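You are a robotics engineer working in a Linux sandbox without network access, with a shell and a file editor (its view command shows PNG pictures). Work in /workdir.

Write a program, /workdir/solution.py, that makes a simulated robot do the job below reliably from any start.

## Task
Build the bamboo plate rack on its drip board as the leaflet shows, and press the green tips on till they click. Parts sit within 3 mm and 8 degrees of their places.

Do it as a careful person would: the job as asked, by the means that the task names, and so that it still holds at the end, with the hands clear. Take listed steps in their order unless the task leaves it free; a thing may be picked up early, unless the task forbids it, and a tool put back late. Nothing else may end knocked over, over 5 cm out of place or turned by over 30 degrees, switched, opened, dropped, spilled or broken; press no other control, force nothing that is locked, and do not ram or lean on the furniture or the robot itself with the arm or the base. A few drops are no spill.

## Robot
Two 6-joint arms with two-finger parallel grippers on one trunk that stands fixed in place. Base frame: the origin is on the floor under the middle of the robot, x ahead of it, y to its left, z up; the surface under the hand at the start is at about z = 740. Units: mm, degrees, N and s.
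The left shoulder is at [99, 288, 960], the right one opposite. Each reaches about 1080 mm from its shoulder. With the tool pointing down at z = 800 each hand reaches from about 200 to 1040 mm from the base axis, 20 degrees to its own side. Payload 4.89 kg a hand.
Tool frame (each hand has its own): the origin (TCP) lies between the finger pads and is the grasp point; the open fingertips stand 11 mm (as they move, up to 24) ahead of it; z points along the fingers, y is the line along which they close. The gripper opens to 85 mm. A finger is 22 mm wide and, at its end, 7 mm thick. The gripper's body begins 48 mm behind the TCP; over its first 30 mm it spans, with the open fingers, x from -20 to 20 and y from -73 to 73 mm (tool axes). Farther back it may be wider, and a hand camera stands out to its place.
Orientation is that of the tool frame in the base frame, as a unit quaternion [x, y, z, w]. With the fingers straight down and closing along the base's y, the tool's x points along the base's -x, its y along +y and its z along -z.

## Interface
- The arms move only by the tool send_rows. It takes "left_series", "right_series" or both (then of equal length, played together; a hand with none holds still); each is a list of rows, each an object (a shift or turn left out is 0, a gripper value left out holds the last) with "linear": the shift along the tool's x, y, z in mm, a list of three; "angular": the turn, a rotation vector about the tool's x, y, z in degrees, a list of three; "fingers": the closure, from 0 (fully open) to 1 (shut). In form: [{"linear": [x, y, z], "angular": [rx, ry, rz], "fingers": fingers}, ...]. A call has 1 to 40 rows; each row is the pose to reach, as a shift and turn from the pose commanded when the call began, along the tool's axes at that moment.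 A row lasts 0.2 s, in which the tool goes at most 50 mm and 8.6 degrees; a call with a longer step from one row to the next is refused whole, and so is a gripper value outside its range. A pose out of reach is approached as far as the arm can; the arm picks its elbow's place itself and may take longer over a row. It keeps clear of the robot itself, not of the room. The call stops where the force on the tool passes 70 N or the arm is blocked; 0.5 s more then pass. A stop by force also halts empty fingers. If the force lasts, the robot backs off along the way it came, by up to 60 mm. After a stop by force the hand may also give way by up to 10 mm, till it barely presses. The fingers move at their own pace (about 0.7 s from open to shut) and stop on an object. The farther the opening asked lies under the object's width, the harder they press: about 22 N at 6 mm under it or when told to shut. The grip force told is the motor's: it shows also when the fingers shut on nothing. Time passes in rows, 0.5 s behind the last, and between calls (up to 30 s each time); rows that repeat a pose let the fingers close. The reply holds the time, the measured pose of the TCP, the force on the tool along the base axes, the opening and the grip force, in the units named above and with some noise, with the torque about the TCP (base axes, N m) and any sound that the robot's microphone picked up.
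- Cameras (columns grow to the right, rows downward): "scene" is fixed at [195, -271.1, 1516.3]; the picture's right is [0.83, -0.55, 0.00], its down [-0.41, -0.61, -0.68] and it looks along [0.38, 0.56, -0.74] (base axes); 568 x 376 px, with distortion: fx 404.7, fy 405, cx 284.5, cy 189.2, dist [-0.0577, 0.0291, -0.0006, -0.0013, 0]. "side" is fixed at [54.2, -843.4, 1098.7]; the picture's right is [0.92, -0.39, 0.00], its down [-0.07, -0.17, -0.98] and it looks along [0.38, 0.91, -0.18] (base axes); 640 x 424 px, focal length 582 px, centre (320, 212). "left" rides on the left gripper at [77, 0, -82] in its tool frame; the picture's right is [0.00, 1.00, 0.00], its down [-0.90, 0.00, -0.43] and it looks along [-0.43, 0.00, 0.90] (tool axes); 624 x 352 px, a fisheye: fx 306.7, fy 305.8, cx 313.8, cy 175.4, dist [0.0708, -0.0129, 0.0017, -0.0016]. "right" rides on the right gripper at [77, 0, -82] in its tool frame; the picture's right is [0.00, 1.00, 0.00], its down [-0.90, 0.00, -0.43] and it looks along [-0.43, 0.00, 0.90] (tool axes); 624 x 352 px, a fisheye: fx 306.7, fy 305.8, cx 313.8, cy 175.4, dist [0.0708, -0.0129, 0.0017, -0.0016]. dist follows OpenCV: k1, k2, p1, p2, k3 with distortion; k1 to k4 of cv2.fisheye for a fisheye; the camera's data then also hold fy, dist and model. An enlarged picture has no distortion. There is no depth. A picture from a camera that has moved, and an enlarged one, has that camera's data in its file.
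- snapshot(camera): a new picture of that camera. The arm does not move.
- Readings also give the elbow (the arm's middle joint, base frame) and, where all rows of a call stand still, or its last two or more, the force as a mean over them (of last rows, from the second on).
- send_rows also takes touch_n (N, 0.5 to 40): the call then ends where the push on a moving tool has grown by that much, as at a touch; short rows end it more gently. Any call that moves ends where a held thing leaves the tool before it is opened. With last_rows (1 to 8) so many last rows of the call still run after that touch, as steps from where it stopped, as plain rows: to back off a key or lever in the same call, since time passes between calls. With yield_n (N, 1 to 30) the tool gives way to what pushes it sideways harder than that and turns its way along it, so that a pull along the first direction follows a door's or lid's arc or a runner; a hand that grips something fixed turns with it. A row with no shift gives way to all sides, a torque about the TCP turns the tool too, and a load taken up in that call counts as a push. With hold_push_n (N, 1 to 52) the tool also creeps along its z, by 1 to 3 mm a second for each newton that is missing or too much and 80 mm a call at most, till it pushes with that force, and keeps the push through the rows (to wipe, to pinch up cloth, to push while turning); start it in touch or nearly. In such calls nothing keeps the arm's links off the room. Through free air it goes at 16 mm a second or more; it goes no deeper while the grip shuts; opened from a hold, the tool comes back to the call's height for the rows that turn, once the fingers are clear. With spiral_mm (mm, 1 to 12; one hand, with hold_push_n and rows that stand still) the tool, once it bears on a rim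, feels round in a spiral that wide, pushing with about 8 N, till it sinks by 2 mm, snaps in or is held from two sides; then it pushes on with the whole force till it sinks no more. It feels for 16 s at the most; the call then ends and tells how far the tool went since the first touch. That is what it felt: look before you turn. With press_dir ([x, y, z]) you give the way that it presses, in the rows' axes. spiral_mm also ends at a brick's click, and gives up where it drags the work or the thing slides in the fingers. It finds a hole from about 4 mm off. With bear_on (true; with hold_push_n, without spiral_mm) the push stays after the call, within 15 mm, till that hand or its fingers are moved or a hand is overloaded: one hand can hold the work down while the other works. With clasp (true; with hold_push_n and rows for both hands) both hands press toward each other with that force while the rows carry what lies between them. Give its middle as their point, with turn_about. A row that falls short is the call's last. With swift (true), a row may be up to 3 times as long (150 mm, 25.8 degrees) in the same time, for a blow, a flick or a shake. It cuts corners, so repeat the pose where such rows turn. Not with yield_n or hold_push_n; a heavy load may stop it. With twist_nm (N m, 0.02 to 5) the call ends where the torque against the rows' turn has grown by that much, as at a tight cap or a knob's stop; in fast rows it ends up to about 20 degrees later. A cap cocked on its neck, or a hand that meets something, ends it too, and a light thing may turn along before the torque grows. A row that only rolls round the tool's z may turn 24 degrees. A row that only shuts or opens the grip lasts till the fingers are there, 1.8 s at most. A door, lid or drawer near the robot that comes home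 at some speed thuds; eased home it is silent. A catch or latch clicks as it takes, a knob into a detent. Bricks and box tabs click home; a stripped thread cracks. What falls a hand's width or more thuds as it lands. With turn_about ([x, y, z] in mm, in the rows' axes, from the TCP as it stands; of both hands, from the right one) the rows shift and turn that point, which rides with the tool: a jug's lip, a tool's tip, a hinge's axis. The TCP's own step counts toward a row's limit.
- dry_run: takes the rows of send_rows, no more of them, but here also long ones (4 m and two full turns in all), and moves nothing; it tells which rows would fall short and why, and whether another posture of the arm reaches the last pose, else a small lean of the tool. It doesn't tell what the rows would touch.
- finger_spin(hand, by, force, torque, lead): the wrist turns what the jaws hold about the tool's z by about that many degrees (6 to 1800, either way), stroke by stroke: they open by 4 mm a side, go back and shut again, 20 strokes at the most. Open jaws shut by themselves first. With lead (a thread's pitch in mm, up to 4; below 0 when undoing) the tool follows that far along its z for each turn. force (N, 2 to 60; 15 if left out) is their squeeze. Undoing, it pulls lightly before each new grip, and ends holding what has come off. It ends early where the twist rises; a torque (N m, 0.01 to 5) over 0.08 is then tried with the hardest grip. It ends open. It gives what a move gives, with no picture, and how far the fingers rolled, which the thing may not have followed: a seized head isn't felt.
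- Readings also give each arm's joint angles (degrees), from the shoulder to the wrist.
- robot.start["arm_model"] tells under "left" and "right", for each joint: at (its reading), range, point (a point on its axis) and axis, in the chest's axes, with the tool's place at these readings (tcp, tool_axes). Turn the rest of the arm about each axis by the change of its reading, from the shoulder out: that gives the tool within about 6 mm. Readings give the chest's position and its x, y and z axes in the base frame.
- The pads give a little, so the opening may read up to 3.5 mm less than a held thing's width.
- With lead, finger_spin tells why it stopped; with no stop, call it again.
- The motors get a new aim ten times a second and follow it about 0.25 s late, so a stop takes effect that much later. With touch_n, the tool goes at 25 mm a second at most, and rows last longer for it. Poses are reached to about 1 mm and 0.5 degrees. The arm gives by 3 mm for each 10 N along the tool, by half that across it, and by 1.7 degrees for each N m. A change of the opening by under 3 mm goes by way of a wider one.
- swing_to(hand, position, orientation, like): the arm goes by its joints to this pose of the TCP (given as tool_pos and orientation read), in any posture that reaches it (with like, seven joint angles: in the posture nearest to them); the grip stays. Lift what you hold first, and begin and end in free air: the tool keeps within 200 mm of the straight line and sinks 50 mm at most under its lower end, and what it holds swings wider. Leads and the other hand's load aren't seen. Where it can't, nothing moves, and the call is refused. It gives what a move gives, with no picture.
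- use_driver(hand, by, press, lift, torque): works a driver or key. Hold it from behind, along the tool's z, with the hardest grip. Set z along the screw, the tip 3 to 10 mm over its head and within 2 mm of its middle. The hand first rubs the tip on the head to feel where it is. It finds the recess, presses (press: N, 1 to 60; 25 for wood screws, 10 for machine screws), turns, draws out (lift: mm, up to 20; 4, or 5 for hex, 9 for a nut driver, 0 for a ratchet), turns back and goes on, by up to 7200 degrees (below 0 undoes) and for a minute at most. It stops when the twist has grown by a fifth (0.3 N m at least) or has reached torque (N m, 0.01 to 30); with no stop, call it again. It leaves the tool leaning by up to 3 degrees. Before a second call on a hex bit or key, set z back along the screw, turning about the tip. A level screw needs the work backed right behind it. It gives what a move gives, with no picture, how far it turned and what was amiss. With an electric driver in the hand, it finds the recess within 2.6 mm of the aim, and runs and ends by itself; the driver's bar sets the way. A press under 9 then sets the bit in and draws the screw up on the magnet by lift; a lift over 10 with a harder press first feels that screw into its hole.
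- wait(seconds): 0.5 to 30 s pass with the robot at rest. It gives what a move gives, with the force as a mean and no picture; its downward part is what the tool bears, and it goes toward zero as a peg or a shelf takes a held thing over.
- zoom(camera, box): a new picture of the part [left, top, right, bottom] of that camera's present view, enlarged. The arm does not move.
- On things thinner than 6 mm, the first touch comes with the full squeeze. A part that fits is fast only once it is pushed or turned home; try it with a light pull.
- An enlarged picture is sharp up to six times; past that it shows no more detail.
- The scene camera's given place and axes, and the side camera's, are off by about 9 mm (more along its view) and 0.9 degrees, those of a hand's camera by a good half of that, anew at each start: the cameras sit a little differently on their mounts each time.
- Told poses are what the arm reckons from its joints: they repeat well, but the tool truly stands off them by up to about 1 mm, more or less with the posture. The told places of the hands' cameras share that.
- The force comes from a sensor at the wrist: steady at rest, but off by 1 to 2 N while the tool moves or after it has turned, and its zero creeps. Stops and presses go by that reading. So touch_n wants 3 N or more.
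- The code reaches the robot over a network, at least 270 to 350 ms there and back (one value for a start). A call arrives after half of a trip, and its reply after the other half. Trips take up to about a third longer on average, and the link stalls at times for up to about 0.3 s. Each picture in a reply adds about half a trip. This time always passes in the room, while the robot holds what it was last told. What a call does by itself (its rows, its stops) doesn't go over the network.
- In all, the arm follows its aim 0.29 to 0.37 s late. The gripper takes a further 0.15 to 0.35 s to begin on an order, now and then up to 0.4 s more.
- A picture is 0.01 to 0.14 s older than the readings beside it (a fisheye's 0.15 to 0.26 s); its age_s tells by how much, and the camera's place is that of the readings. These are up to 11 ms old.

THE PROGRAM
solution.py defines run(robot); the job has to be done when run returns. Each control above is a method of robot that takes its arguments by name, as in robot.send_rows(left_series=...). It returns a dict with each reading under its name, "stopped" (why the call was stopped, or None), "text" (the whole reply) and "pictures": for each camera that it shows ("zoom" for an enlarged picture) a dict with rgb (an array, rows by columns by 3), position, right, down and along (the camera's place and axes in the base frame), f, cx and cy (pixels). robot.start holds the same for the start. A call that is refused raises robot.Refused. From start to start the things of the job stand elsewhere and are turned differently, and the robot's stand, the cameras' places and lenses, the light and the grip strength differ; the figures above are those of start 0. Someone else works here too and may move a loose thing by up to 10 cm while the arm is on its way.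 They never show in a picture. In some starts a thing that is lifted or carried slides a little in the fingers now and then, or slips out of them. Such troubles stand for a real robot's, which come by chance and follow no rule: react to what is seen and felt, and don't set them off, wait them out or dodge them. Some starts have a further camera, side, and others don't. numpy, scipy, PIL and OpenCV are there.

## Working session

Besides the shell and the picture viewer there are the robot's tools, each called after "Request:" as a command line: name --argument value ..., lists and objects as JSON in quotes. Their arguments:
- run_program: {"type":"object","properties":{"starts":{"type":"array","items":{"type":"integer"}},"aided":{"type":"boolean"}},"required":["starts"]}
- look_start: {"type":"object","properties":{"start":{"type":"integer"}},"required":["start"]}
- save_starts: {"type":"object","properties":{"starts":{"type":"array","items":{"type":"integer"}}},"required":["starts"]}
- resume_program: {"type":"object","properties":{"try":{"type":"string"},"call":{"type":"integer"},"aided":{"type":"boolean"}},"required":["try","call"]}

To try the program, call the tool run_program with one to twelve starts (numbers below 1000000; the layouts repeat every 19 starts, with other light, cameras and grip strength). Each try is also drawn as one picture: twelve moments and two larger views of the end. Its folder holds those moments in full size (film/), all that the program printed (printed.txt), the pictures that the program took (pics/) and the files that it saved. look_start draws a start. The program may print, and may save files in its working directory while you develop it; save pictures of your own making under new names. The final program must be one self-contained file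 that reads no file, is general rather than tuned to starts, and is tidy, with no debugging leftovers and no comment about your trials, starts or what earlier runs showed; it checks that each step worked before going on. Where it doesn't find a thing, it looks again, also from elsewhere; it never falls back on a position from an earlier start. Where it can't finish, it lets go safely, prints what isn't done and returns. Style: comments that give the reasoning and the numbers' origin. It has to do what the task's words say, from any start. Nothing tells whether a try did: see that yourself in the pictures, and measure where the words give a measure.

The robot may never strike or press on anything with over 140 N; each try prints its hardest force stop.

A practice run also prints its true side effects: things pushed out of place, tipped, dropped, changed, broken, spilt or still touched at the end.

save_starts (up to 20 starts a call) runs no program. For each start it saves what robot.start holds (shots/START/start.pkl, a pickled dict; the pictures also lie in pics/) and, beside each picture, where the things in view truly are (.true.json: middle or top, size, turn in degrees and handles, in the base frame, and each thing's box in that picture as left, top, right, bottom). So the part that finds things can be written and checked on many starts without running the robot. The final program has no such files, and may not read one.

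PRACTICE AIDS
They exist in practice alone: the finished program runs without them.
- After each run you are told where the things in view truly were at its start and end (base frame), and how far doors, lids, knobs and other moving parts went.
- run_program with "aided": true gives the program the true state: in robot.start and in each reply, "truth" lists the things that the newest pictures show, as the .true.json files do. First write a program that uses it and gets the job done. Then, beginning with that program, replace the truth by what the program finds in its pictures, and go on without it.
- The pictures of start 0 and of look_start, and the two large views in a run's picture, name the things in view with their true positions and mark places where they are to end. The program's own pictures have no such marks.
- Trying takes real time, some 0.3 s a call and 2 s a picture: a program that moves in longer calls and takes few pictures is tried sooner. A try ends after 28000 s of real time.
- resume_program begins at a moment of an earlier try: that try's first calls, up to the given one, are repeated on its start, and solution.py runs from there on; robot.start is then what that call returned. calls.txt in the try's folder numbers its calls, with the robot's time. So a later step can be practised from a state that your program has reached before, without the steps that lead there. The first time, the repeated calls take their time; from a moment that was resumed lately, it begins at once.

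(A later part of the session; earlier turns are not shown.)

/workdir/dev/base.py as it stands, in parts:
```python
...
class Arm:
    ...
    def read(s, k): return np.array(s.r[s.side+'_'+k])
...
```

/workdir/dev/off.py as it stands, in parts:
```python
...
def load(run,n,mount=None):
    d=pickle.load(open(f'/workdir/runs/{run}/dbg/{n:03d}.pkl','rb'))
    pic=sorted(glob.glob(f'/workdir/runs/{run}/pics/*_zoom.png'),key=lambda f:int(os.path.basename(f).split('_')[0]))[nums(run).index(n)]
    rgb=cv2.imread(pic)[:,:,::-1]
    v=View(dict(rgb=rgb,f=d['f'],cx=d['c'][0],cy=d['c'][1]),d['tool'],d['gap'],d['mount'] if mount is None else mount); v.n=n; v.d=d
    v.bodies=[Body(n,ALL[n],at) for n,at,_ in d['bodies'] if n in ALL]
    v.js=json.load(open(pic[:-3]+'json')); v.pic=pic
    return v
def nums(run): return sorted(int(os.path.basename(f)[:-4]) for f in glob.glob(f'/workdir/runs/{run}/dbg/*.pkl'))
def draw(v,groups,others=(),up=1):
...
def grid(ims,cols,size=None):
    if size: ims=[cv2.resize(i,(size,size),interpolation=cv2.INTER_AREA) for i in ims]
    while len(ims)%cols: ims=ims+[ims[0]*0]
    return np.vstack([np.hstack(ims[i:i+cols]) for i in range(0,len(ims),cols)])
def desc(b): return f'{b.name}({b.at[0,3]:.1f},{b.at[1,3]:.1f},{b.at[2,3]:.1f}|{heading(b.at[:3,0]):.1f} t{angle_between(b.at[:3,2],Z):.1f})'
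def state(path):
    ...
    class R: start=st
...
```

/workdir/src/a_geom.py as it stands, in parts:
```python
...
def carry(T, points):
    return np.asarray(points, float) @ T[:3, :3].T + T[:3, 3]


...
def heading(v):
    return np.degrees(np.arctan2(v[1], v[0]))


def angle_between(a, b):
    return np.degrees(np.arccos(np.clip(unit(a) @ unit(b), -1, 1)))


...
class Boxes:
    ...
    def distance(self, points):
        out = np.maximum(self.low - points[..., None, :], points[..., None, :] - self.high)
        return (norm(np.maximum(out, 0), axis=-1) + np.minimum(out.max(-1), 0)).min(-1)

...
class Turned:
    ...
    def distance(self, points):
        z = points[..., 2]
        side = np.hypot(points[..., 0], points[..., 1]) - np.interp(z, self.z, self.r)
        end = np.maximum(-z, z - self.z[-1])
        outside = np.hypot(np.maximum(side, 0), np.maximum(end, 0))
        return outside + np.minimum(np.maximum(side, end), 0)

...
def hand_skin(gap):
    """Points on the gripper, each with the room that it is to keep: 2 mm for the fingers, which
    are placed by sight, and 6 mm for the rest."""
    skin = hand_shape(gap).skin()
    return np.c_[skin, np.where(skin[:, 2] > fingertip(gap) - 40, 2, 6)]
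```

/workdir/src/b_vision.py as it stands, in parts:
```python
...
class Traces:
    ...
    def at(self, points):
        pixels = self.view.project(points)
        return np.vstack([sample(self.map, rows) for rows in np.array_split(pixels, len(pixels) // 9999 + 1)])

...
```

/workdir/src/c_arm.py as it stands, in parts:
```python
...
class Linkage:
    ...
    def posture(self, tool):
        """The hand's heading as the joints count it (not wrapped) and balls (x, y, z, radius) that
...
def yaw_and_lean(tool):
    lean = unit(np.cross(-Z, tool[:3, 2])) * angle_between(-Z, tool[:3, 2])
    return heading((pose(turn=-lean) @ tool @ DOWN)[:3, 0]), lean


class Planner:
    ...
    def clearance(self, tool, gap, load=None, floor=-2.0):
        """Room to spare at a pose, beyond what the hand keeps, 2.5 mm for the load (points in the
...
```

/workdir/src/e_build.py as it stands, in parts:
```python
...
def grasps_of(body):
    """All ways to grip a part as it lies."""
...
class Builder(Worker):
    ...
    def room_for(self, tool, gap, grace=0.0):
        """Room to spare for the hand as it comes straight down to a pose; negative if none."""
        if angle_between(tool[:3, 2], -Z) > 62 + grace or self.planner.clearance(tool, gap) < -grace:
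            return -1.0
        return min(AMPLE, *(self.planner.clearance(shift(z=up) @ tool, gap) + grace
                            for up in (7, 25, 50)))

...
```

```bash
cd /workdir && sed -n 300,605p src/e_build.py; cat dev/debug.py; cat dev/drop.py; cat dev/off.py
```

```text
        return max(near[:, 2].max(initial=0) - tips[2], 15) + 25

    def confirm(self, view, body):
        """Fits a loose part anew; False if it is not within a few mm of where it was."""
        twist = 3 if body.name in HOLES or abs(body.at[2, 2]) < 0.9 else 0
        return fit_on_table(view, [body], self.others(body), 1.5, 4, twist) > 0.5

    def measure_held(self, view):
        body = self.held = part(self.held.name, view.tool @ inv(self.as_picked))
        if fit_in_fingers(view, body, self.bodies) < 0.45:
            raise Mishap(f'the {body.name} does not show in the fingers as it should')
        self.grasp = self.grasp._replace(tool=inv(body.at) @ view.tool)

    def hover(self, seat, place):
        """A pose near the seat from which the camera sees past the held part to the guides."""
        wood = [body for body in self.bodies if body.name in WOODEN]
        best, most = None, -np.inf
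        for up, x, y in itertools.product((20, 45, 130), (0, -30, -70), (0, -24, 24, -40, 40)):
            merit = 0.8 - up / 400 - np.hypot(x, y) / 250
            tool = place @ self.grasp.tool
            tool = shift(*(tool[:2, :2] @ (x, y)), seat.depth + up) @ tool
            if merit <= most or self.planner.clearance(tool, self.arm.gap, self.load()) < 3:
                continue
            eye, held = (tool @ self.mount)[:3, 3], part(seat.name, tool @ inv(self.grasp.tool))
            marks = np.vstack([guide.edges(eye)[:, :3] for guide in seat.guides])
            marks = marks[part(seat.name, place).distance(marks) < 30]
            hand = Body('hand', hand_shape(self.arm.gap), tool)
            seen = in_sight(marks, eye, [hand, held, *set(self.bodies) - set(seat.guides)])
            merit -= max(0.8 - seen.mean(), 0)
            if seat.name in TENON:         # a peg's foot shows poorly with wood behind it
                foot = carry(held.at, np.vstack([circle(z * Z, 9, 12)[:, :3] for z in (0, 20)]))
                merit -= 0.5 * (1 - in_sight(foot + 140 * unit(foot - eye), eye, wood).mean())
            if merit > most:
                best, most = tool, merit
        if best is None:
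            raise Mishap(f'there is no room over the place of the {seat.name}')
        return best

    def line_up(self, seat):
        """Measures the held part and its guides in one picture, so that the errors of the camera
        and the arm drop out; gives the tool's pose for the part at home."""
        turns = [seat.locate() @ turn for turn in turns_of(seat.name)]
        place, _ = self.best_place(turns, self.grasp, self.arm.aim)
        if place is None:
            raise Mishap(f'the {seat.name} cannot be set in as it is held')
        turn = inv(seat.locate()) @ place
        self.go(self.hover(seat, place))
        self.held.at = self.arm.aim @ inv(self.grasp.tool)
        foot = part(seat.name, place).skin
        view = self.look_over(np.vstack([foot[foot[:, 2] < place[2, 3] + 25], self.held.skin]), 20)
        self.measure_held(view)
        merit = self.track_rack(view, place)
        merit = min((self.refit(view, guide) for guide in seat.guides if guide.name in SHAPES
                     and Outline(view, [guide], self.others(guide)).usable), default=merit)
        if merit < 0.45:
            self.relocate(self.rack)
            raise Mishap(f'the place of the {seat.name} was not where it had been')
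        return seat.locate() @ turn @ self.grasp.tool

    def track_rack(self, view, near):
        """The board lies loose, so all that is built on it may have slid a little."""
        firm = [body for body in self.rack if body.name in ('board', 'ring', 'pin', *HOLES)]
        frame, others, before = pose(near[:3, 3]), self.others(*firm), firm[0].at
        if Outline(view, firm, others).agreement() < 0.45:
            moves = grid_of_moves(frame, span(4, 0.7), span(4, 0.7), [0], [0], [0], span(1, 0.5))
            search([view], firm, others, moves, 0.7)
        merit = fit([view], firm, others, frame, (1, 1, 0, 0, 0, 0.2), 1.2)
        if merit < 0.45:
            move_bodies(firm, before @ inv(firm[0].at))
        move_bodies([body for body in self.rack if body not in firm], firm[0].at @ inv(before))
        return merit

    def refit(self, view, body):
        """Fits a built-in part within its play: a peg can lean, the others can lie a little aside."""
        others, leans = self.others(body), body.name in TENON
        if Outline(view, [body], others).agreement() < 0.6:
            aside, lean = span(0 if leans else 3, 0.5), span(2.5 if leans else 0, 0.25)
            search([view], [body], others, grid_of_moves(body.at, aside, aside, [0], lean, lean, [0]), 0.5)
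        play = (0.3, 0.3, 0, 1, 1, 0) if leans else (1, 1, 0, 0, 0, 0.2)
        return fit([view], [body], others, body.at, play, 1.2)

    def feel_home(self, seat, home, widening):
        """Lowers the part until it bears. Stopped high, it stands on a rim, and is lifted and tried
        a little aside; rubbing it about would drag the loose board along."""
        arm = self.arm
        slack, twist_slack, step = AIMS[seat.name]
        above = shift(z=seat.depth + 3) @ home
        self.go(shift(z=8) @ above)
        # A single picture is least sure along the tool's x, so that way is tried first.
        level = spin(Z, yaw_and_lean(home)[0])
        for x, y in ((0, 0), (0, 0), (1, 0), (-1, 0), (0, 1), (0, -1), (2, 0), (-2, 0)):
            aside = widening * step * carry(level, (x, y, 0))
            arm.settle(pose(aside) @ above, inv(self.grasp.tool)[:3, 3], slack, twist_slack)
            touched = arm.slide(-(seat.depth + 10) * Z, 9, touch_n=7)
            short = arm.measured[2, 3] - home[2, 3]
            if seat.name == 'tip':
                for force in (12, 20):
                    if not arm.heard_snap and touched and short < 5.5 and self.holding():
                        arm.slide(-12 * Z, 6, touch_n=force)
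                if arm.heard_snap:
                    return
            elif touched and abs(short) < 3 and self.holding():
                return
            if not self.holding():
                raise Mishap(f'the {seat.name} slipped from the fingers')
            must(arm.slide((above[2, 3] - arm.aim[2, 3]) * Z, 60))
            if short < 5:      # no rim is as low as this: the part has slid in the fingers
                break
        raise Mishap(f'the {seat.name} did not go home')

    def set_in(self, seat, widening):
        self.feel_home(seat, self.line_up(seat), widening)
        body = self.let_go(seat.locate(), self.rack)
        view = self.look_at(body)
        self.track_rack(view, body.at)
        if self.refit(view, body) < 0.35 and body.name != 'tip':       # a tip's snap is proof enough
            body.at = seat.locate()
            if self.refit(self.look_down(body.middle, 150), body) < 0.35:
                self.lose(body, f'the {body.name} does not show in its place')
        return body

    def let_go(self, at, group):
        body, self.held = part(self.held.name, at), None
        self.arm.grip(self.grasp.opening)
        self.bodies.append(body)
        group.append(body)
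        self.arm.slide(self.rise(body, self.arm.aim) * Z, 100)
        return body

    def put_down(self, place):
        self.go(shift(z=25) @ place @ self.grasp.tool)
        if place[2, 2] < 0.9:
            # On an end or a round side it has to be set down truly level, or it topples or rolls.
            self.held.at = self.arm.aim @ inv(self.grasp.tool)
            with contextlib.suppress(Mishap):
                self.measure_held(self.look_at(self.held))
            self.go(shift(z=25) @ place @ self.grasp.tool)
        self.arm.slide(-32 * Z, 12, touch_n=4)
        body = self.let_go(place, self.loose)
        self.loose.insert(0, self.loose.pop())
        if 0.1 < abs(place[2, 2]) < 0.9:       # let go aslant, it falls over
            self.forget(body)
            self.lost.append(body)

    def put_aside(self):
        """Lays the held part on the table, whichever way up the grasp allows."""
        for places in self.spare_places(self.held.name):
            place, _ = self.best_place(places, self.grasp, self.arm.aim)
            if place is not None:
                return self.put_down(place)
        raise Mishap(f'there is no place to put the {self.held.name} down')

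    def holding(self):
        return self.held is not None and self.arm.gap > min(self.grasp.width - 5, 12)

    def recover(self, mishap):
        """Lifts the hand clear after a mishap, and takes note if the part has fallen."""
        print(f'Trying again: {mishap}')
        self.arm.wait()
        self.arm.aim = self.arm.measured
        if self.held and not self.holding():
            self.lost.append(part(self.held.name, self.arm.aim @ inv(self.grasp.tool)))
            self.held = None
        if self.planner.linkage.posture(shift(z=30) @ self.arm.aim):
            self.arm.slide(30 * Z, 60)

    def find_lost(self):
        while self.lost:
            body = self.lost.pop()
            self.hunt(body.name, [body.middle])

    def fetch(self, bodies, seated):
        """Picks up one of the parts; False if it could only be brought to a better place."""
        for body in bodies:
            plan = self.plan(body, seated)
            if plan is not None:
                grasp, place = plan
                self.pick(body, grasp)
                if place is not None:
                    self.put_down(place)
                return place is None
            if body.name in TENON:     # a fallen peg is freed before others are set in around it
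                break
        body = bodies[0]
        for other in self.loose:       # another loose part may be all that is in the way
            if other not in self.stock and other not in bodies and self.within_reach(body, [other]):
                if self.within_reach(other):
                    return self.fetch([other], [])
        self.push_out(body)

    def within_reach(self, body, gone=(), added=(), room=0.0):
        """Whether a part could be gripped if some bodies were gone and others were there."""
        with self.supposing([body, *gone], added):
            return any(self.room_for(body.at @ grasp.tool, grasp.opening) > room
                       for grasp in grasps_of(body))

    def take(self, seat):
        if all(body.name != seat.name for body in self.loose):
            self.hunt(seat.name)
        bodies = [body for body in self.loose if body.name == seat.name]
        if not bodies:
            raise GiveUp(f'no {seat.name} is to be found')
        return self.fetch(bodies, [seat.locate() @ turn for turn in turns_of(seat.name)])

    def clear_around(self, pegs):
        """Brings into the open those loose parts that the pegs, once they stand, would shut in."""
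        for _ in range(10):
            try:
                if self.held is not None:
                    self.put_aside()
                self.find_lost()
                bodies = [body for body in self.loose if body not in self.stock
                          and not self.within_reach(body, self.stock[1:], pegs, 3)]
                if not bodies:
                    return
                self.fetch(bodies, [])
            except Mishap as mishap:
                self.recover(mishap)

    def install(self, seat):
        misses = 0
        for _ in range(14):
            try:
                if self.held is not None and self.held.name != seat.name:
                    self.put_aside()
                if self.held is None:
                    misses = 0
                    self.find_lost()
                    # What went missing at its seat may turn out to be in it.
                    for body in filter(seat.holds, self.loose):
                        self.loose.remove(body)
                        self.rack.append(body)
                        return body
                    if not self.take(seat):
                        continue
                misses += 1
                if misses % 4:
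                    return self.set_in(seat, 0.6 + 0.4 * (misses % 4))
                self.put_aside()       # three misses with one grasp: take it afresh
            except Mishap as mishap:
                self.recover(mishap)
        raise GiveUp(f'a {seat.name} could not be set in')

    def build(self):
        _, ring, *pins = self.rack

        def bar_seat(pair):
            return Seat('cross bar', pair, lambda: pair[0].at @ shift(y=17) @ spin(Z, 90), 9)

        def rail_seat(side):
            def locate():
                a, b = (carry(bar.at, (side * 42, 0, 0)) for bar in bars)
                return pose((a + b) / 2, heading(b - a) * Z)
            return Seat('long rail', bars, locate, 20)

        def peg_seat(name, rail, x):
            return Seat(name, [rail], lambda: rail.at @ shift(x, 0, 22 - TENON[name]), TENON[name])

        def tip_seat(peg):
            return Seat('tip', [peg], lambda: pose(carry(peg.at, 120 * Z)), 8)

        def filled(seats):
            return [part(seat.name, seat.locate()) for seat in seats]

        bars = [self.install(bar_seat(pair)) for pair in (pins[:2], pins[2:])]
        # The far side first, so that the hand need not reach over what it has built.
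        sides = sorted((-1, 1), key=lambda side: -rail_seat(side).locate()[0, 3])
        rails = [self.install(rail_seat(side)) for side in sides]
        shorts = [peg_seat('short peg', rail, x) for rail in rails for x in (-38, 0, 38)]
        talls = [peg_seat('tall peg', rail, x) for rail in rails for x in (-76, 76)]
        self.clear_around(filled(shorts + talls) + filled(map(tip_seat, filled(talls))))
        for seat in shorts:
            self.install(seat)
        for peg in [self.install(seat) for seat in talls]:
            self.install(tip_seat(peg))
        self.install(Seat('spoon pot', [ring], lambda: ring.at, 9))

    def withdraw(self):
        """Lets go of what is still held, and takes the hand up and away from the work."""
        if self.held is not None:
            try:
                self.put_aside()
            except Mishap:
                self.arm.slide(-250 * Z, 25, touch_n=4)
                self.arm.grip(self.grasp.opening)
                self.held = None
                self.arm.slide(60 * Z)
        with contextlib.suppress(Mishap):
            self.go(pose((*AT_EASE, self.table + 330)) @ DOWN, OPEN)


def run(robot):
    # The right hand is not needed, and waits out of the left one's way.
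    right = Arm(robot, 'right')
    right.slide(np.array([450, -450, 1080]) - right.aim[:3, 3], 230)
    builder = Builder(robot)
    try:
        builder.get_bearings()
        builder.survey()
        builder.build()
    except (GiveUp, Mishap) as reason:
        print(f'Stopped: {reason}')
    builder.withdraw()
    built = collections.Counter(body.name for body in builder.rack)
    left = [f'{count - built[name]} x {name}' for name, count in COUNTS.items() if built[name] < count]
    print('Not set in: ' + ', '.join(left) if left else 'The rack is built.')


# ================= development hooks (never part of the final program)
import os as _os, pickle as _pk, sys as _sys, time as _time, traceback as _tb
np.set_printoptions(precision=2, suppress=True, linewidth=170)
_S = dict(n=0, w=None, calls=0, truth=None)
def _desc(b): return f'{b.name}({b.at[0,3]:.1f},{b.at[1,3]:.1f},{b.at[2,3]:.1f}|{heading(b.at[:3,0]):.1f} t{angle_between(b.at[:3,2],Z):.1f})'
def _log(*a): print('  .', *a, flush=True)
def _draw(v, groups, others=()):
    im = np.clip(v.rgb[:, :, ::-1], 0, 255).astype(np.uint8).copy() if not hasattr(v, 'im') else v.im
    for g in groups:
        o = Outline(v, g, others)
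        if not o.usable: continue
        sl = max(.8, .3*o.scale); off, st = o.offsets(3*sl)
        for p, d, s in zip(o.pixels, off, st):
            cv2.circle(im, tuple(np.round(p*16).astype(int)), 18, (255, 0, 0) if abs(d) < sl and s > FAINT_EDGE else (0, 0, 255), -1, cv2.LINE_AA, 4)
    v.im = im
    _os.makedirs('dbg', exist_ok=True); cv2.imwrite(f'dbg/{v.n:03d}.jpg', im, [1, 88])
_fit0 = fit
def fit(views, bodies, others, frame, play, reach=2.0):
    view = views[0]
    before = bodies[0].at.copy()
    r = _fit0(views, bodies, others, frame, play, reach)
    names = [f.name for f in _tb.extract_stack()]
    if not any(n in names for n in ('find_beams', 'find_green', 'hole_pixels', 'recognise')):
        d = inv(frame) @ bodies[0].at @ inv(before) @ frame
        _log(f'fit v{view.n} {_desc(bodies[0])} x{len(bodies)} agree {r:.2f} moved', d[:3, 3], turn_of(d))
        for v in views: _draw(v, [bodies], others)
    return r
_zoom0 = Worker.zoom
def _zoom(self, box):
    v = _zoom0(self, box); _S['w'] = self; v.n = _S['calls']
    _os.makedirs('dbg', exist_ok=True)
    _pk.dump(dict(tool=v.tool, gap=self.arm.gap, mount=self.mount.copy(), f=v.f, c=v.centre, table=self.table, mat=self.mat,
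                  bodies=[(b.name, b.at, b in self.rack) for b in self.bodies], held=self.held and self.held.name, in_hand=self.grasp and inv(self.grasp.tool), truth=_S['truth']), open(f'dbg/{v.n:03d}.pkl', 'wb'))
    return v
Worker.zoom = _zoom
def _wrap(cls, name, before=None, after=None):
    f0 = getattr(cls, name)
    def f(self, *a, **k):
        if before: before(self, *a, **k)
        r = f0(self, *a, **k)
        if after: after(self, r, *a, **k)
        return r
    setattr(cls, name, f)
_wrap(Worker, 'calibrate', after=lambda s, r, *a: _log('calib', r, (inv(s.nominal)@s.mount)[:3, 3], turn_of(inv(s.nominal)@s.mount), 'table', round(s.table, 2)))
_wrap(Worker, 'map_room', after=lambda s, r, *a: _log('room', r, r and ('wall', s.bodies[0].shape.low[1, 1])))
_wrap(Worker, 'survey', after=lambda s, r, *a: len(s.rack) == 6 and _log('survey', s.missing(), [_desc(b) for b in s.loose if 'peg' not in b.name or b.at[2, 2] < .9]))
_wrap(Builder, 'install', before=lambda s, seat: print(f'== {seat.name} call {_S["calls"]} t={s.arm.reply["time"]}', flush=True))
def _mh0(s, *a): _S['ih'] = inv(s.grasp.tool)
def _mh1(s, r, *a):
    s.in_hand = inv(s.grasp.tool); d = shift(z=-12) @ s.in_hand @ inv(_S['ih']) @ shift(z=12); _log('in hand moved', d[:3, 3], turn_of(d), 'foot', s.in_hand[:3, 3]-_S['ih'][:3, 3])
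_wrap(Builder, 'measure_held', _mh0, _mh1)
def _pl(s, r, body, seat):
    if r is None: return _log('plan NONE', _desc(body))
    g = r[0]; t = body.at @ g.tool; y, l = yaw_and_lean(t)
    _log('plan', _desc(body), f'w{g.width} cost {g.cost:.0f} yaw {y:.0f} lean', l[:2].round(), 'at', g.tool[:3, 3].round(1), 'to', 'seat' if r[1] is None else _desc(part(body.name, r[1])))
_wrap(Builder, 'plan', after=_pl)
_wrap(Builder, 'line_up', after=lambda s, r, seat: _log('home', r[:3, 3], 'yaw', round(yaw_and_lean(r)[0], 2), 'seat', _desc(part(seat.name, seat.locate()))))
_wrap(Builder, 'feel_home', after=lambda s, r, seat, home, w: _log('short', round(s.arm.measured[2, 3] - home[2, 3], 1)))
_wrap(Worker, 'examine', after=lambda s, r, name, g: _log('examine', name, g.round(1).tolist(), 'call', _S['calls'], r and _desc(s.loose[0])))
def _state(s, seat):
    _pk.dump(dict(mount=s.mount, table=s.table, mat=s.mat, wall=s.bodies[0].shape.low[1, 1], aim=s.arm.aim, start={k: s.robot.start[k] for k in ('arm_model', 'chest position')},
        bodies=[(b.name, b.at, b in s.rack, b in s.stock, b in s.loose) for b in s.bodies[:2] + s.rack + [b for b in s.bodies[2:] if b not in s.rack]]), open(f'dbg/state_{len(s.rack) - 6:02d}_{_S["calls"]}.st', 'wb'))
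    if len(s.rack) - 6 >= _STOP: raise GiveUp('dev stop')
_wrap(Builder, 'install', before=_state)
_STOP = 99
_wrap(Builder, 'plan_stroke', after=lambda s, r, b: _log('stroke', _desc(b), yaw_and_lean(r[0]), r[1]))
_wrap(Worker, 'hunt', before=lambda s, *a: _log('hunt', a, 'call', _S['calls']))
class _Robot:
    def __init__(s, r): s._r = r; s.start = r.start; s.Refused = r.Refused
    def __getattr__(s, n):
        def f(**k):
            r = getattr(s._r, n)(**k); _S['calls'] += 1
            if r.get('truth'):
                _S['truth'] = r['truth']
                for t in (r['truth']['things'] if isinstance(r['truth'], dict) else r['truth']):
                    K = _S.setdefault('known', []); c = np.array(t['centre']); w = _S['w']
                    if not any(n == t['name'] and norm(c - p) < 4 for n, p in K):
                        K.append((t['name'], c))
                        if w and len(w.loose) + len(w.rack) > 22 and not (w.held and w.held.name == t['name']) and not any(b.name == t['name'] and norm(b.middle - c) < 3 for b in w.rack):
                            _log('TRUTH new', t['name'], t['centre'], t['yaw'], t['tilt'])
            if n == 'send_rows' and 'left_series' in k:
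                o = {a: b for a, b in k.items() if a not in ('left_series', 'press_dir')}
                extra = [l for l in r['text'].split('\n') if not l.startswith(('time', 'left_', 'right_', 'chest', 'left joints', 'right joints'))]
                rows = k['left_series']
                if o or extra or (len(rows) == 1 and 'fingers' in rows[0]) or _VERBOSE:
                    _log(f'c{_S["calls"]} t{r["time"]} n{len(rows)}', o or '', 'p', r['left_tool_pos'], 'y%.2f' % yaw_and_lean(pose(turn=Rotation.from_quat(r['left_orientation']).as_rotvec(degrees=True)))[0], 'F', r['left_force'], 'gap', r['left_finger_gap'], ' | '.join(extra).replace('the force on the tool changed by as much as was asked; the commanded pose now lies on the row\'s line, as far along as the tool got', 'TOUCH')[:400])
            return r
        return f
_VERBOSE = False
_run0 = run
def run(robot):
    t = _time.time(); c = _time.process_time()
    out = _sys.stdout; _sys.stdout = open('log.txt', 'w')
    try: _run0(_Robot(robot))
    except Exception: print(''.join(_tb.format_exc().splitlines(True)[-4:]))
    _sys.stdout.close(); _sys.stdout = out
    L = [l.replace('Trying again: ', '').replace('; the commanded pose is now the measured one', '') for l in open('log.txt') if not l.startswith(('  .', '==', 'Not set in'))]
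    L = [l for k, l in enumerate(L) if l not in L[max(k-1,0):k]]
    print(''.join(L[-12:])[-300:], f'real {_time.time()-t:.0f}s cpu {_time.process_time()-c:.0f}s')

# dev: drops parts at random moments, and skips seats that cannot be filled
_D = dict(rng=None, due=None, done=False)
_P = {'cross bar': .3, 'long rail': .3, 'short peg': .3, 'tall peg': .4, 'tip': .5, 'spoon pot': .9}
def _pk0(s, body, grasp):
    if _D['rng'] is None: _D['rng'] = np.random.default_rng(int(s.table * 1e4))
    _D['due'] = None
    if not _D['done'] and _D['rng'].random() < _P[body.name]: _D['due'] = int(_D['rng'].integers(2, 30))
    _D['done'] = True
_wrap(Builder, 'pick', before=_pk0)
_play0 = Arm.play
def _play(self, poses, gap=None, gap_from=0, **o):
    w = _S['w']
    if w and w.held and _D['due'] is not None and self is w.arm and gap is None and not o:
        if _D['due'] <= len(poses):
            k, _D['due'] = _D['due'], None
            if w.held.name in HOLES and _D['rng'].random() < .75:
                _play0(self, poses[:k]); at = self.aim @ inv(w.grasp.tool); c = at @ shift(z=10)
                for up, a in itertools.product((0, 30, 60), (58, -58, 50, -50)):
                    g = shift(z=up) @ c @ spin(X, a) @ inv(c) @ self.aim
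                    if angle_between(g[:3, 2], -Z) < 62 and w.planner.clearance(g, self.gap + 12, w.load()) > 3:
                        with contextlib.suppress(Mishap): w.go(g); break
                _play0(self, [self.aim], min(self.gap + 25, 85))
            else: _play0(self, poses[:k], min(self.gap + 10, 85), max(k - 3, 0))
            _log('DROP', w.held.name, self.aim[:3, 3], 'call', _S['calls'])
            _play0(self, [self.aim], 0)
            return 'dropped ' + w.held.name
        _D['due'] -= len(poses)
    return _play0(self, poses, gap, gap_from, **o)
Arm.play = _play
_inst0 = Builder.install
def _inst(self, seat):
    _D['done'] = False
    if getattr(seat.guides[0], 'ghost', False): return None
    try: return _inst0(self, seat)
    except GiveUp as e:
        if seat.name in HOLES: raise
        print('SKIPPED', e)
        _state(self, seat)
        stuck = [b for b in self.loose if b.name == seat.name and b not in self.stock]
        if stuck and 'be found' not in str(e): self.loose.remove(stuck[0])
        g = part(seat.name, seat.locate()); g.ghost = True
        return g
Builder.install = _inst
import pickle,sys,json,glob,time,os
for f in sorted(glob.glob('/workdir/src/[a-z]_*.py')): exec(compile(open(f).read(),f,'exec'))
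np.set_printoptions(precision=2,suppress=True,linewidth=160)
M0=shift(77, 0, -82) @ spin(Y, -25.56) @ spin(Z, 90)
ALL=dict(SHAPES,board=BOARD,ring=RING,pin=PIN,block=BLOCK,leaflet=LEAFLET)
def load(run,n,mount=None):
    d=pickle.load(open(f'/workdir/runs/{run}/dbg/{n:03d}.pkl','rb'))
    pic=sorted(glob.glob(f'/workdir/runs/{run}/pics/*_zoom.png'),key=lambda f:int(os.path.basename(f).split('_')[0]))[nums(run).index(n)]
    rgb=cv2.imread(pic)[:,:,::-1]
    v=View(dict(rgb=rgb,f=d['f'],cx=d['c'][0],cy=d['c'][1]),d['tool'],d['gap'],d['mount'] if mount is None else mount); v.n=n; v.d=d
    v.bodies=[Body(n,ALL[n],at) for n,at,_ in d['bodies'] if n in ALL]
    v.js=json.load(open(pic[:-3]+'json')); v.pic=pic
    return v
def nums(run): return sorted(int(os.path.basename(f)[:-4]) for f in glob.glob(f'/workdir/runs/{run}/dbg/*.pkl'))
def draw(v,groups,others=(),up=1):
    im=np.clip(v.rgb[:,:,::-1],0,255).astype(np.uint8).copy()
    if up!=1: im=cv2.resize(im,None,fx=up,fy=up,interpolation=cv2.INTER_CUBIC)
    for g in groups:
        o=Outline(v,g,others)
        if not o.usable: continue
        sl=max(.8,.3*o.scale); off,st=o.offsets(3*sl)
        for p,d,s in zip(o.pixels,off,st):
            cv2.circle(im,tuple(np.round(((p+.5)*up-.5)*16).astype(int)),16,(255,0,0) if abs(d)<sl and s>FAINT_EDGE else (0,0,255),-1,cv2.LINE_AA,4)
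    return im
def grid(ims,cols,size=None):
    if size: ims=[cv2.resize(i,(size,size),interpolation=cv2.INTER_AREA) for i in ims]
    while len(ims)%cols: ims=ims+[ims[0]*0]
    return np.vstack([np.hstack(ims[i:i+cols]) for i in range(0,len(ims),cols)])
def desc(b): return f'{b.name}({b.at[0,3]:.1f},{b.at[1,3]:.1f},{b.at[2,3]:.1f}|{heading(b.at[:3,0]):.1f} t{angle_between(b.at[:3,2],Z):.1f})'
def state(path):
    d=pickle.load(open(path,'rb')); st=pickle.load(open('/workdir/shots/0/start.pkl','rb')); st.update(d['start'])
    class R: start=st
    B=Builder(R); B.mount[:]=d['mount']; B.table=d['table']; B.mat=d['mat']; B.arm.aim=d['aim']; wall=d['wall']
    room=Boxes([(-450,400,-1500,wall,-60,-1.5),(-1500,600,wall,wall+300,-60,1200),(390,700,-1500,1000,-60,1200),(-175,175,-1000,-440,0,102),(-128,128,-440,-346,0,102),(175,390,-1000,-400,0,270)])
    for n,at,r,s,l in d['bodies']:
        b=Body(n,room,at) if n=='room' else part(n,at) if n in SHAPES else Body(n,ALL[n],at)
        B.bodies.append(b)
        for g,k in ((B.rack,r),(B.stock,s),(B.loose,l)):
            if k: g.append(b)
    return B
@functools.cache
def tint(run):
    for k in nums(run):
        v=load(run,k)
        if v.tool[2,3]>1180: return float(np.median(v.yellowness()[surfaces(v)['table']]))
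```

```bash
cd /workdir && cat dev/t27.py; echo ------; cat dev/t28.py; ls runs/021_start172/dbg/*.st runs/017_start134/dbg/*.st 2>/dev/null | head; grep -E "survey|plan|examine|room|calib" runs/021_start172/log.txt | cut -c1-420 | head -20; echo; grep -E "survey|plan |examine|room|calib" runs/017_start134/log.txt | cut -c1-420 | head -9
```

```text
import sys; sys.argv=sys.argv[:1]; exec(open('dev/mock3.py').read())
B,seat,b=case3(121); print(b.at, carry(B.mat,(0,323,0)))
B.bodies.remove(b)
for g in grasps_of(part(b.name,np.eye(4))):
    t=b.at@g.tool
    if g.width>60 and angle_between(t[:3,2],-Z)<62:
        P=carry(t,hand_skin(round(g.opening))[:,:3]); po=B.planner.linkage.posture(t)
        print(round(g.cost),np.round(yaw_and_lean(t)[0]),yaw_and_lean(t)[1].round(),round(b.distance(P).min(),1),round(B.planner.clearance(t,g.opening,None,-99),1),[(o.name,round(float(d),1)) for o in B.bodies if (d:=(o.distance(P)-hand_skin(round(g.opening))[:,3]).min())<0],bool(po))
import glob
out=set()
for f in glob.glob('runs/0*/dbg/state_00_*.st'):
    try: B=state(f)
    except Exception: continue
    k=int(f.split('start')[1].split('/')[0])%19
    if k in out: continue
    out.add(k); print(k,B.mat[:2,3].round(),'leaf',carry(inv(B.mat),B.bodies[1].at[:3,3])[:2].round(),[(*carry(inv(B.mat),x.middle)[:2].round().astype(int).tolist(),round(heading(x.at[:3,0])%180)) for x in B.loose if x.name=='cross bar'])
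------
import sys; a5=sys.argv; sys.argv=a5[:1]; exec(open('dev/mock4.py').read())
for seed in map(int,a5[1].split(',')):
  B,seat,b=case4(seed); B.bodies.remove(b); R=[]
  for g in grasps_of(b):
    t=b.at@g.tool; po=B.planner.linkage.posture(t)
    P=carry(t,hand_skin(round(g.opening))[:,:3])
    R.append((B.planner.clearance(t,g.opening,None,-99),g.width,g.tool[0,3].round(),np.round(yaw_and_lean(t)[0]),yaw_and_lean(t)[1].round(),[(o.name,round(float(d),1)) for o in B.bodies if (d:=(o.distance(P)-hand_skin(round(g.opening))[:,3]).min())<0],po and [(o.name,int(d.argmin()),round(float(d.min()))) for o in B.bodies if (d:=(o.distance(po[1][:,:3],110.)-po[1][:,3]-12)).min()<0]))
  print(seed)
  for r in sorted(R,key=lambda r:-r[0])[:4]: print('  ',*r)
runs/017_start134/dbg/state_00_40.st
runs/017_start134/dbg/state_01_57.st
runs/017_start134/dbg/state_02_76.st
runs/017_start134/dbg/state_03_97.st
runs/017_start134/dbg/state_04_149.st
runs/017_start134/dbg/state_05_167.st
runs/017_start134/dbg/state_06_184.st
runs/017_start134/dbg/state_07_201.st
runs/017_start134/dbg/state_08_218.st
runs/017_start134/dbg/state_09_235.st
  . room True ('wall', np.float64(329.0))
  . calib True [-0.56 -0.5   2.78] [0.02 0.41 0.19] table 740.11
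  . room True ('wall', np.float64(329.0))
  . survey ['long rail'] ['long rail(602.5,208.9,740.1|-93.6 t0.0)', 'cross bar(407.0,407.6,740.1|171.0 t0.0)', 'tip(509.4,54.5,740.1|-0.0 t0.0)', 'spoon pot(517.3,341.9,740.1|-0.0 t0.0)', 'cross bar(758.8,464.2,740.1|105.3 t0.0)', 'tip(551.2,266.4,740.1|0.0 t0.0)', 'tip(421.3,239.4,740.1|0.0 t0.0)', 'tip(466.2,149.7,740.1|-0.0 t0.0)']
  . plan cross bar(407.0,407.6,740.1|171.0 t0.0) w65.4 cost 13 yaw -99 lean [10. -2.] at [ 0.   2.6 30.5] to seat
  . examine cross bar [407.2, 402.2, 755.1] call 79 cross bar(407.1,410.8,749.2|170.8 t89.9)
  . plan cross bar(407.1,410.8,749.2|170.8 t89.9) w65.4 cost 42 yaw 81 lean [30. -5.] at [  0.  -13.9  29.7] to cross bar(404.4,31.3,740.1|180.0 t0.0)
  . plan cross bar(404.4,31.3,740.1|180.0 t0.0) w18 cost 0 yaw -0 lean [ 0. -0.] at [ 0.   0.  26.4] to seat
  . plan cross bar(758.8,464.2,740.1|105.3 t0.0) w18 cost 9 yaw -75 lean [29.  8.] at [-6.8  0.  28.7] to seat
  . examine cross bar [707.7, 476.9, 755.1] call 124 cross bar(708.9,472.0,740.6|100.5 t0.6)
  . plan cross bar(708.9,472.0,740.6|100.5 t0.6) w18 cost 9 yaw -79 lean [30.  5.] at [-6.8 -0.  28.7] to seat
  . plan long rail(602.5,208.9,740.1|-93.6 t0.0) w18 cost 0 yaw 86 lean [ 0. -0.] at [ 0.   0.  26.4] to seat
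  . examine long rail [787.6, 270.5, 755.1] call 172 long rail(794.3,279.3,759.2|92.5 t38.0)
  . plan long rail(794.3,279.3,759.2|92.5 t38.0) w21 cost 70 yaw -88 lean [  1. -28.] at [-0.  -4.  32.5] to long rail(569.5,151.2,740.1|80.0 t0.0)
  . plan long rail(569.5,151.2,740.1|80.0 t0.0) w18 cost 0 yaw -100 lean [ 0. -0.] at [ 0.   0.  26.4] to seat
  . examine long rail [698.1, -66.2, 755.1] call 220 long rail(710.9,-65.9,740.9|171.8 t2.3)
  . plan NONE long rail(710.9,-65.9,740.9|171.8 t2.3)
  . plan NONE long rail(710.9,-65.9,740.9|171.8 t2.3)
  . plan NONE long rail(710.9,-65.9,740.9|171.8 t2.3)
  . plan NONE long rail(710.9,-65.9,740.9|171.8 t2.3)

  . room True ('wall', np.float64(325.0))
  . calib True [ 0.26 -1.16 -2.88] [0.58 0.18 0.13] table 739.86
  . room True ('wall', np.float64(325.0))
  . survey [] ['long rail(602.5,208.2,739.9|-93.7 t0.0)', 'cross bar(406.7,407.0,739.9|171.1 t0.0)', 'cross bar(760.1,462.6,739.9|105.0 t0.0)', 'tip(509.3,54.1,739.9|-0.0 t0.0)', 'spoon pot(517.1,340.9,739.9|0.0 t0.0)', 'tip(421.4,239.1,739.9|-0.0 t0.0)', 'tip(551.2,265.9,739.9|0.0 t0.0)', 'long rail(710.9,-68.3,739.9|171.7 t0.0)', 'tip(466.2,149.4,739.9|-0.0 t0.0)']
  . plan cross bar(406.7,407.0,739.9|171.1 t0.0) w65.4 cost 13 yaw -99 lean [10. -2.] at [ 0.   2.6 30.5] to seat
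  . plan cross bar(760.1,462.6,739.9|105.0 t0.0) w18 cost 9 yaw -75 lean [29.  8.] at [-6.8 -0.  28.7] to seat
  . plan long rail(602.5,208.2,739.9|-93.7 t0.0) w18 cost 0 yaw 86 lean [ 0. -0.] at [ 0.   0.  26.4] to seat
  . plan NONE long rail(710.9,-68.3,739.9|171.7 t0.0)
  . examine long rail(609.8,-55.4,737.9|171.6 t0.0) long rail(609.7,-54.5,739.8|171.6 t0.5)
```

```bash
cd /workdir && ls runs/021_start172/dbg/*.st; ls runs/021_start172/ ; cat > dev/t29.py <<'EOF'
import sys; a5=sys.argv; exec(open('dev/off.py').read())
B=state(a5[1]); b=[x for x in B.loose if x.name==a5[2]][0]; print(desc(b), 'mat', B.mat[:3,3], heading(B.mat[:3,0]), 'in mat', carry(inv(B.mat),b.middle))
print([desc(x) for x in B.stock])
B.bodies.remove(b); R=[]
for g in grasps_of(b):
    t=b.at@g.tool; po=B.planner.linkage.posture(t)
    if angle_between(t[:3,2],-Z)>62: continue
    P=carry(t,hand_skin(round(g.opening))[:,:3])
    R.append((round(B.planner.clearance(t,g.opening,None,-99),1),round(B.room_for(t,g.opening),1),g.width,g.opening,g.tool[0,3].round(),np.round(yaw_and_lean(t)[0]),yaw_and_lean(t)[1].round(),[(o.name,round(float(d),1)) for o in B.bodies if (d:=(o.distance(P)-hand_skin(round(g.opening))[:,3]).min())<0],po and [(o.name,int(d.argmin()),round(float(d.min()))) for o in B.bodies if (d:=(o.distance(po[1][:,:3],110.)-po[1][:,3]-12)).min()<0]))
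for r in sorted(R,key=lambda r:-r[0])[:14]: print('  ',*r)
EOF
OMP_NUM_THREADS=1 python3 dev/t29.py runs/017_start134/dbg/state_03_97.st 'long rail'; python3 - <<'EOF'
exec(open('/workdir/dev/off.py').read())
r='021_start172'
print(nums(r))
ims=[draw(load(r,n),[]) for n in (214,217,220)]
ims.append(cv2.resize(cv2.imread(sorted(glob.glob('/workdir/runs/021_start172/pics/*scene.png'))[0]),(624,624)))
cv2.imwrite('/tmp/c.png',grid(ims,2,520))
EOF
```

```text
runs/021_start172/dbg/state_00_55.st
runs/021_start172/dbg/state_01_107.st
runs/021_start172/dbg/state_02_143.st
runs/021_start172/dbg/state_03_202.st
calls.txt
dbg
film
film.png
log.txt
pics
printed.txt
solution.py
long rail(710.9,-68.3,739.9|171.7 t0.0) mat [674.8  230.67 739.86] -0.1347919234145339 in mat [  36.79 -298.89   11.  ]
['block(674.6,13.0,739.9|-2.3 t0.0)', 'short peg(587.5,38.5,749.9|-2.3 t0.0)', 'short peg(585.8,-5.5,749.9|-2.3 t0.0)', 'short peg(631.5,36.7,749.9|-2.3 t0.0)', 'short peg(629.8,-7.2,749.9|-2.3 t0.0)', 'short peg(675.5,35.0,749.9|-2.3 t0.0)', 'short peg(673.7,-9.0,749.9|-2.3 t0.0)', 'tall peg(719.4,33.2,743.9|-2.3 t0.0)', 'tall peg(717.7,-10.7,743.9|-2.3 t0.0)', 'tall peg(763.4,31.5,743.9|-2.3 t0.0)', 'tall peg(761.7,-12.5,743.9|-2.3 t0.0)']
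   -3.0 -1.0 18 38 -107.0 172.0 [ 7. 45. -0.] [('room', -0.3)] None
   -3.0 -1.0 18 38 -107.0 -8.0 [ 7. 45. -0.] [('room', -0.3)] None
   -3.0 -1.0 18 38 -98.0 -8.0 [ 8. 51. -0.] [('room', -1.2)] None
   -3.0 -1.0 18 38 -99.0 -8.0 [ 9. 59. -0.] [('room', -0.3)] None
   -3.0 -1.0 18 38 -106.0 -8.0 [ 9. 59. -0.] [('room', -0.2)] None
   -3.0 -1.0 18 27 -107.0 172.0 [ 7. 45. -0.] [] None
   -3.0 -1.0 18 27 -107.0 -8.0 [ 7. 45. -0.] [] None
   -3.0 -1.0 18 27 -98.0 -8.0 [ 8. 51. -0.] [('room', -1.2)] None
   -3.0 -1.0 18 27 -99.0 -8.0 [ 9. 59. -0.] [] None
   -3.0 -1.0 18 27 -106.0 -8.0 [ 9. 59. -0.] [] None
   -3.0 -1.0 21 31 -107.0 168.0 [-1. 46.  0.] [] None
   -3.0 -1.0 21 31 -107.0 -12.0 [-1. 46.  0.] [] None
   -3.0 -1.0 21 31 -100.0 -13.0 [ 1. 53. -0.] [] None
   -3.0 -1.0 21 31 -103.0 -14.0 [ 3. 60. -0.] [] None
[4, 7, 10, 13, 16, 19, 22, 25, 28, 31, 34, 37, 40, 43, 46, 49, 52, 55, 58, 70, 73, 76, 79, 82, 93, 100, 107, 110, 115, 118, 121, 124, 128, 135, 143, 146, 153, 163, 166, 169, 172, 175, 186, 193, 202, 205, 208, 211, 214, 217, 220]
```

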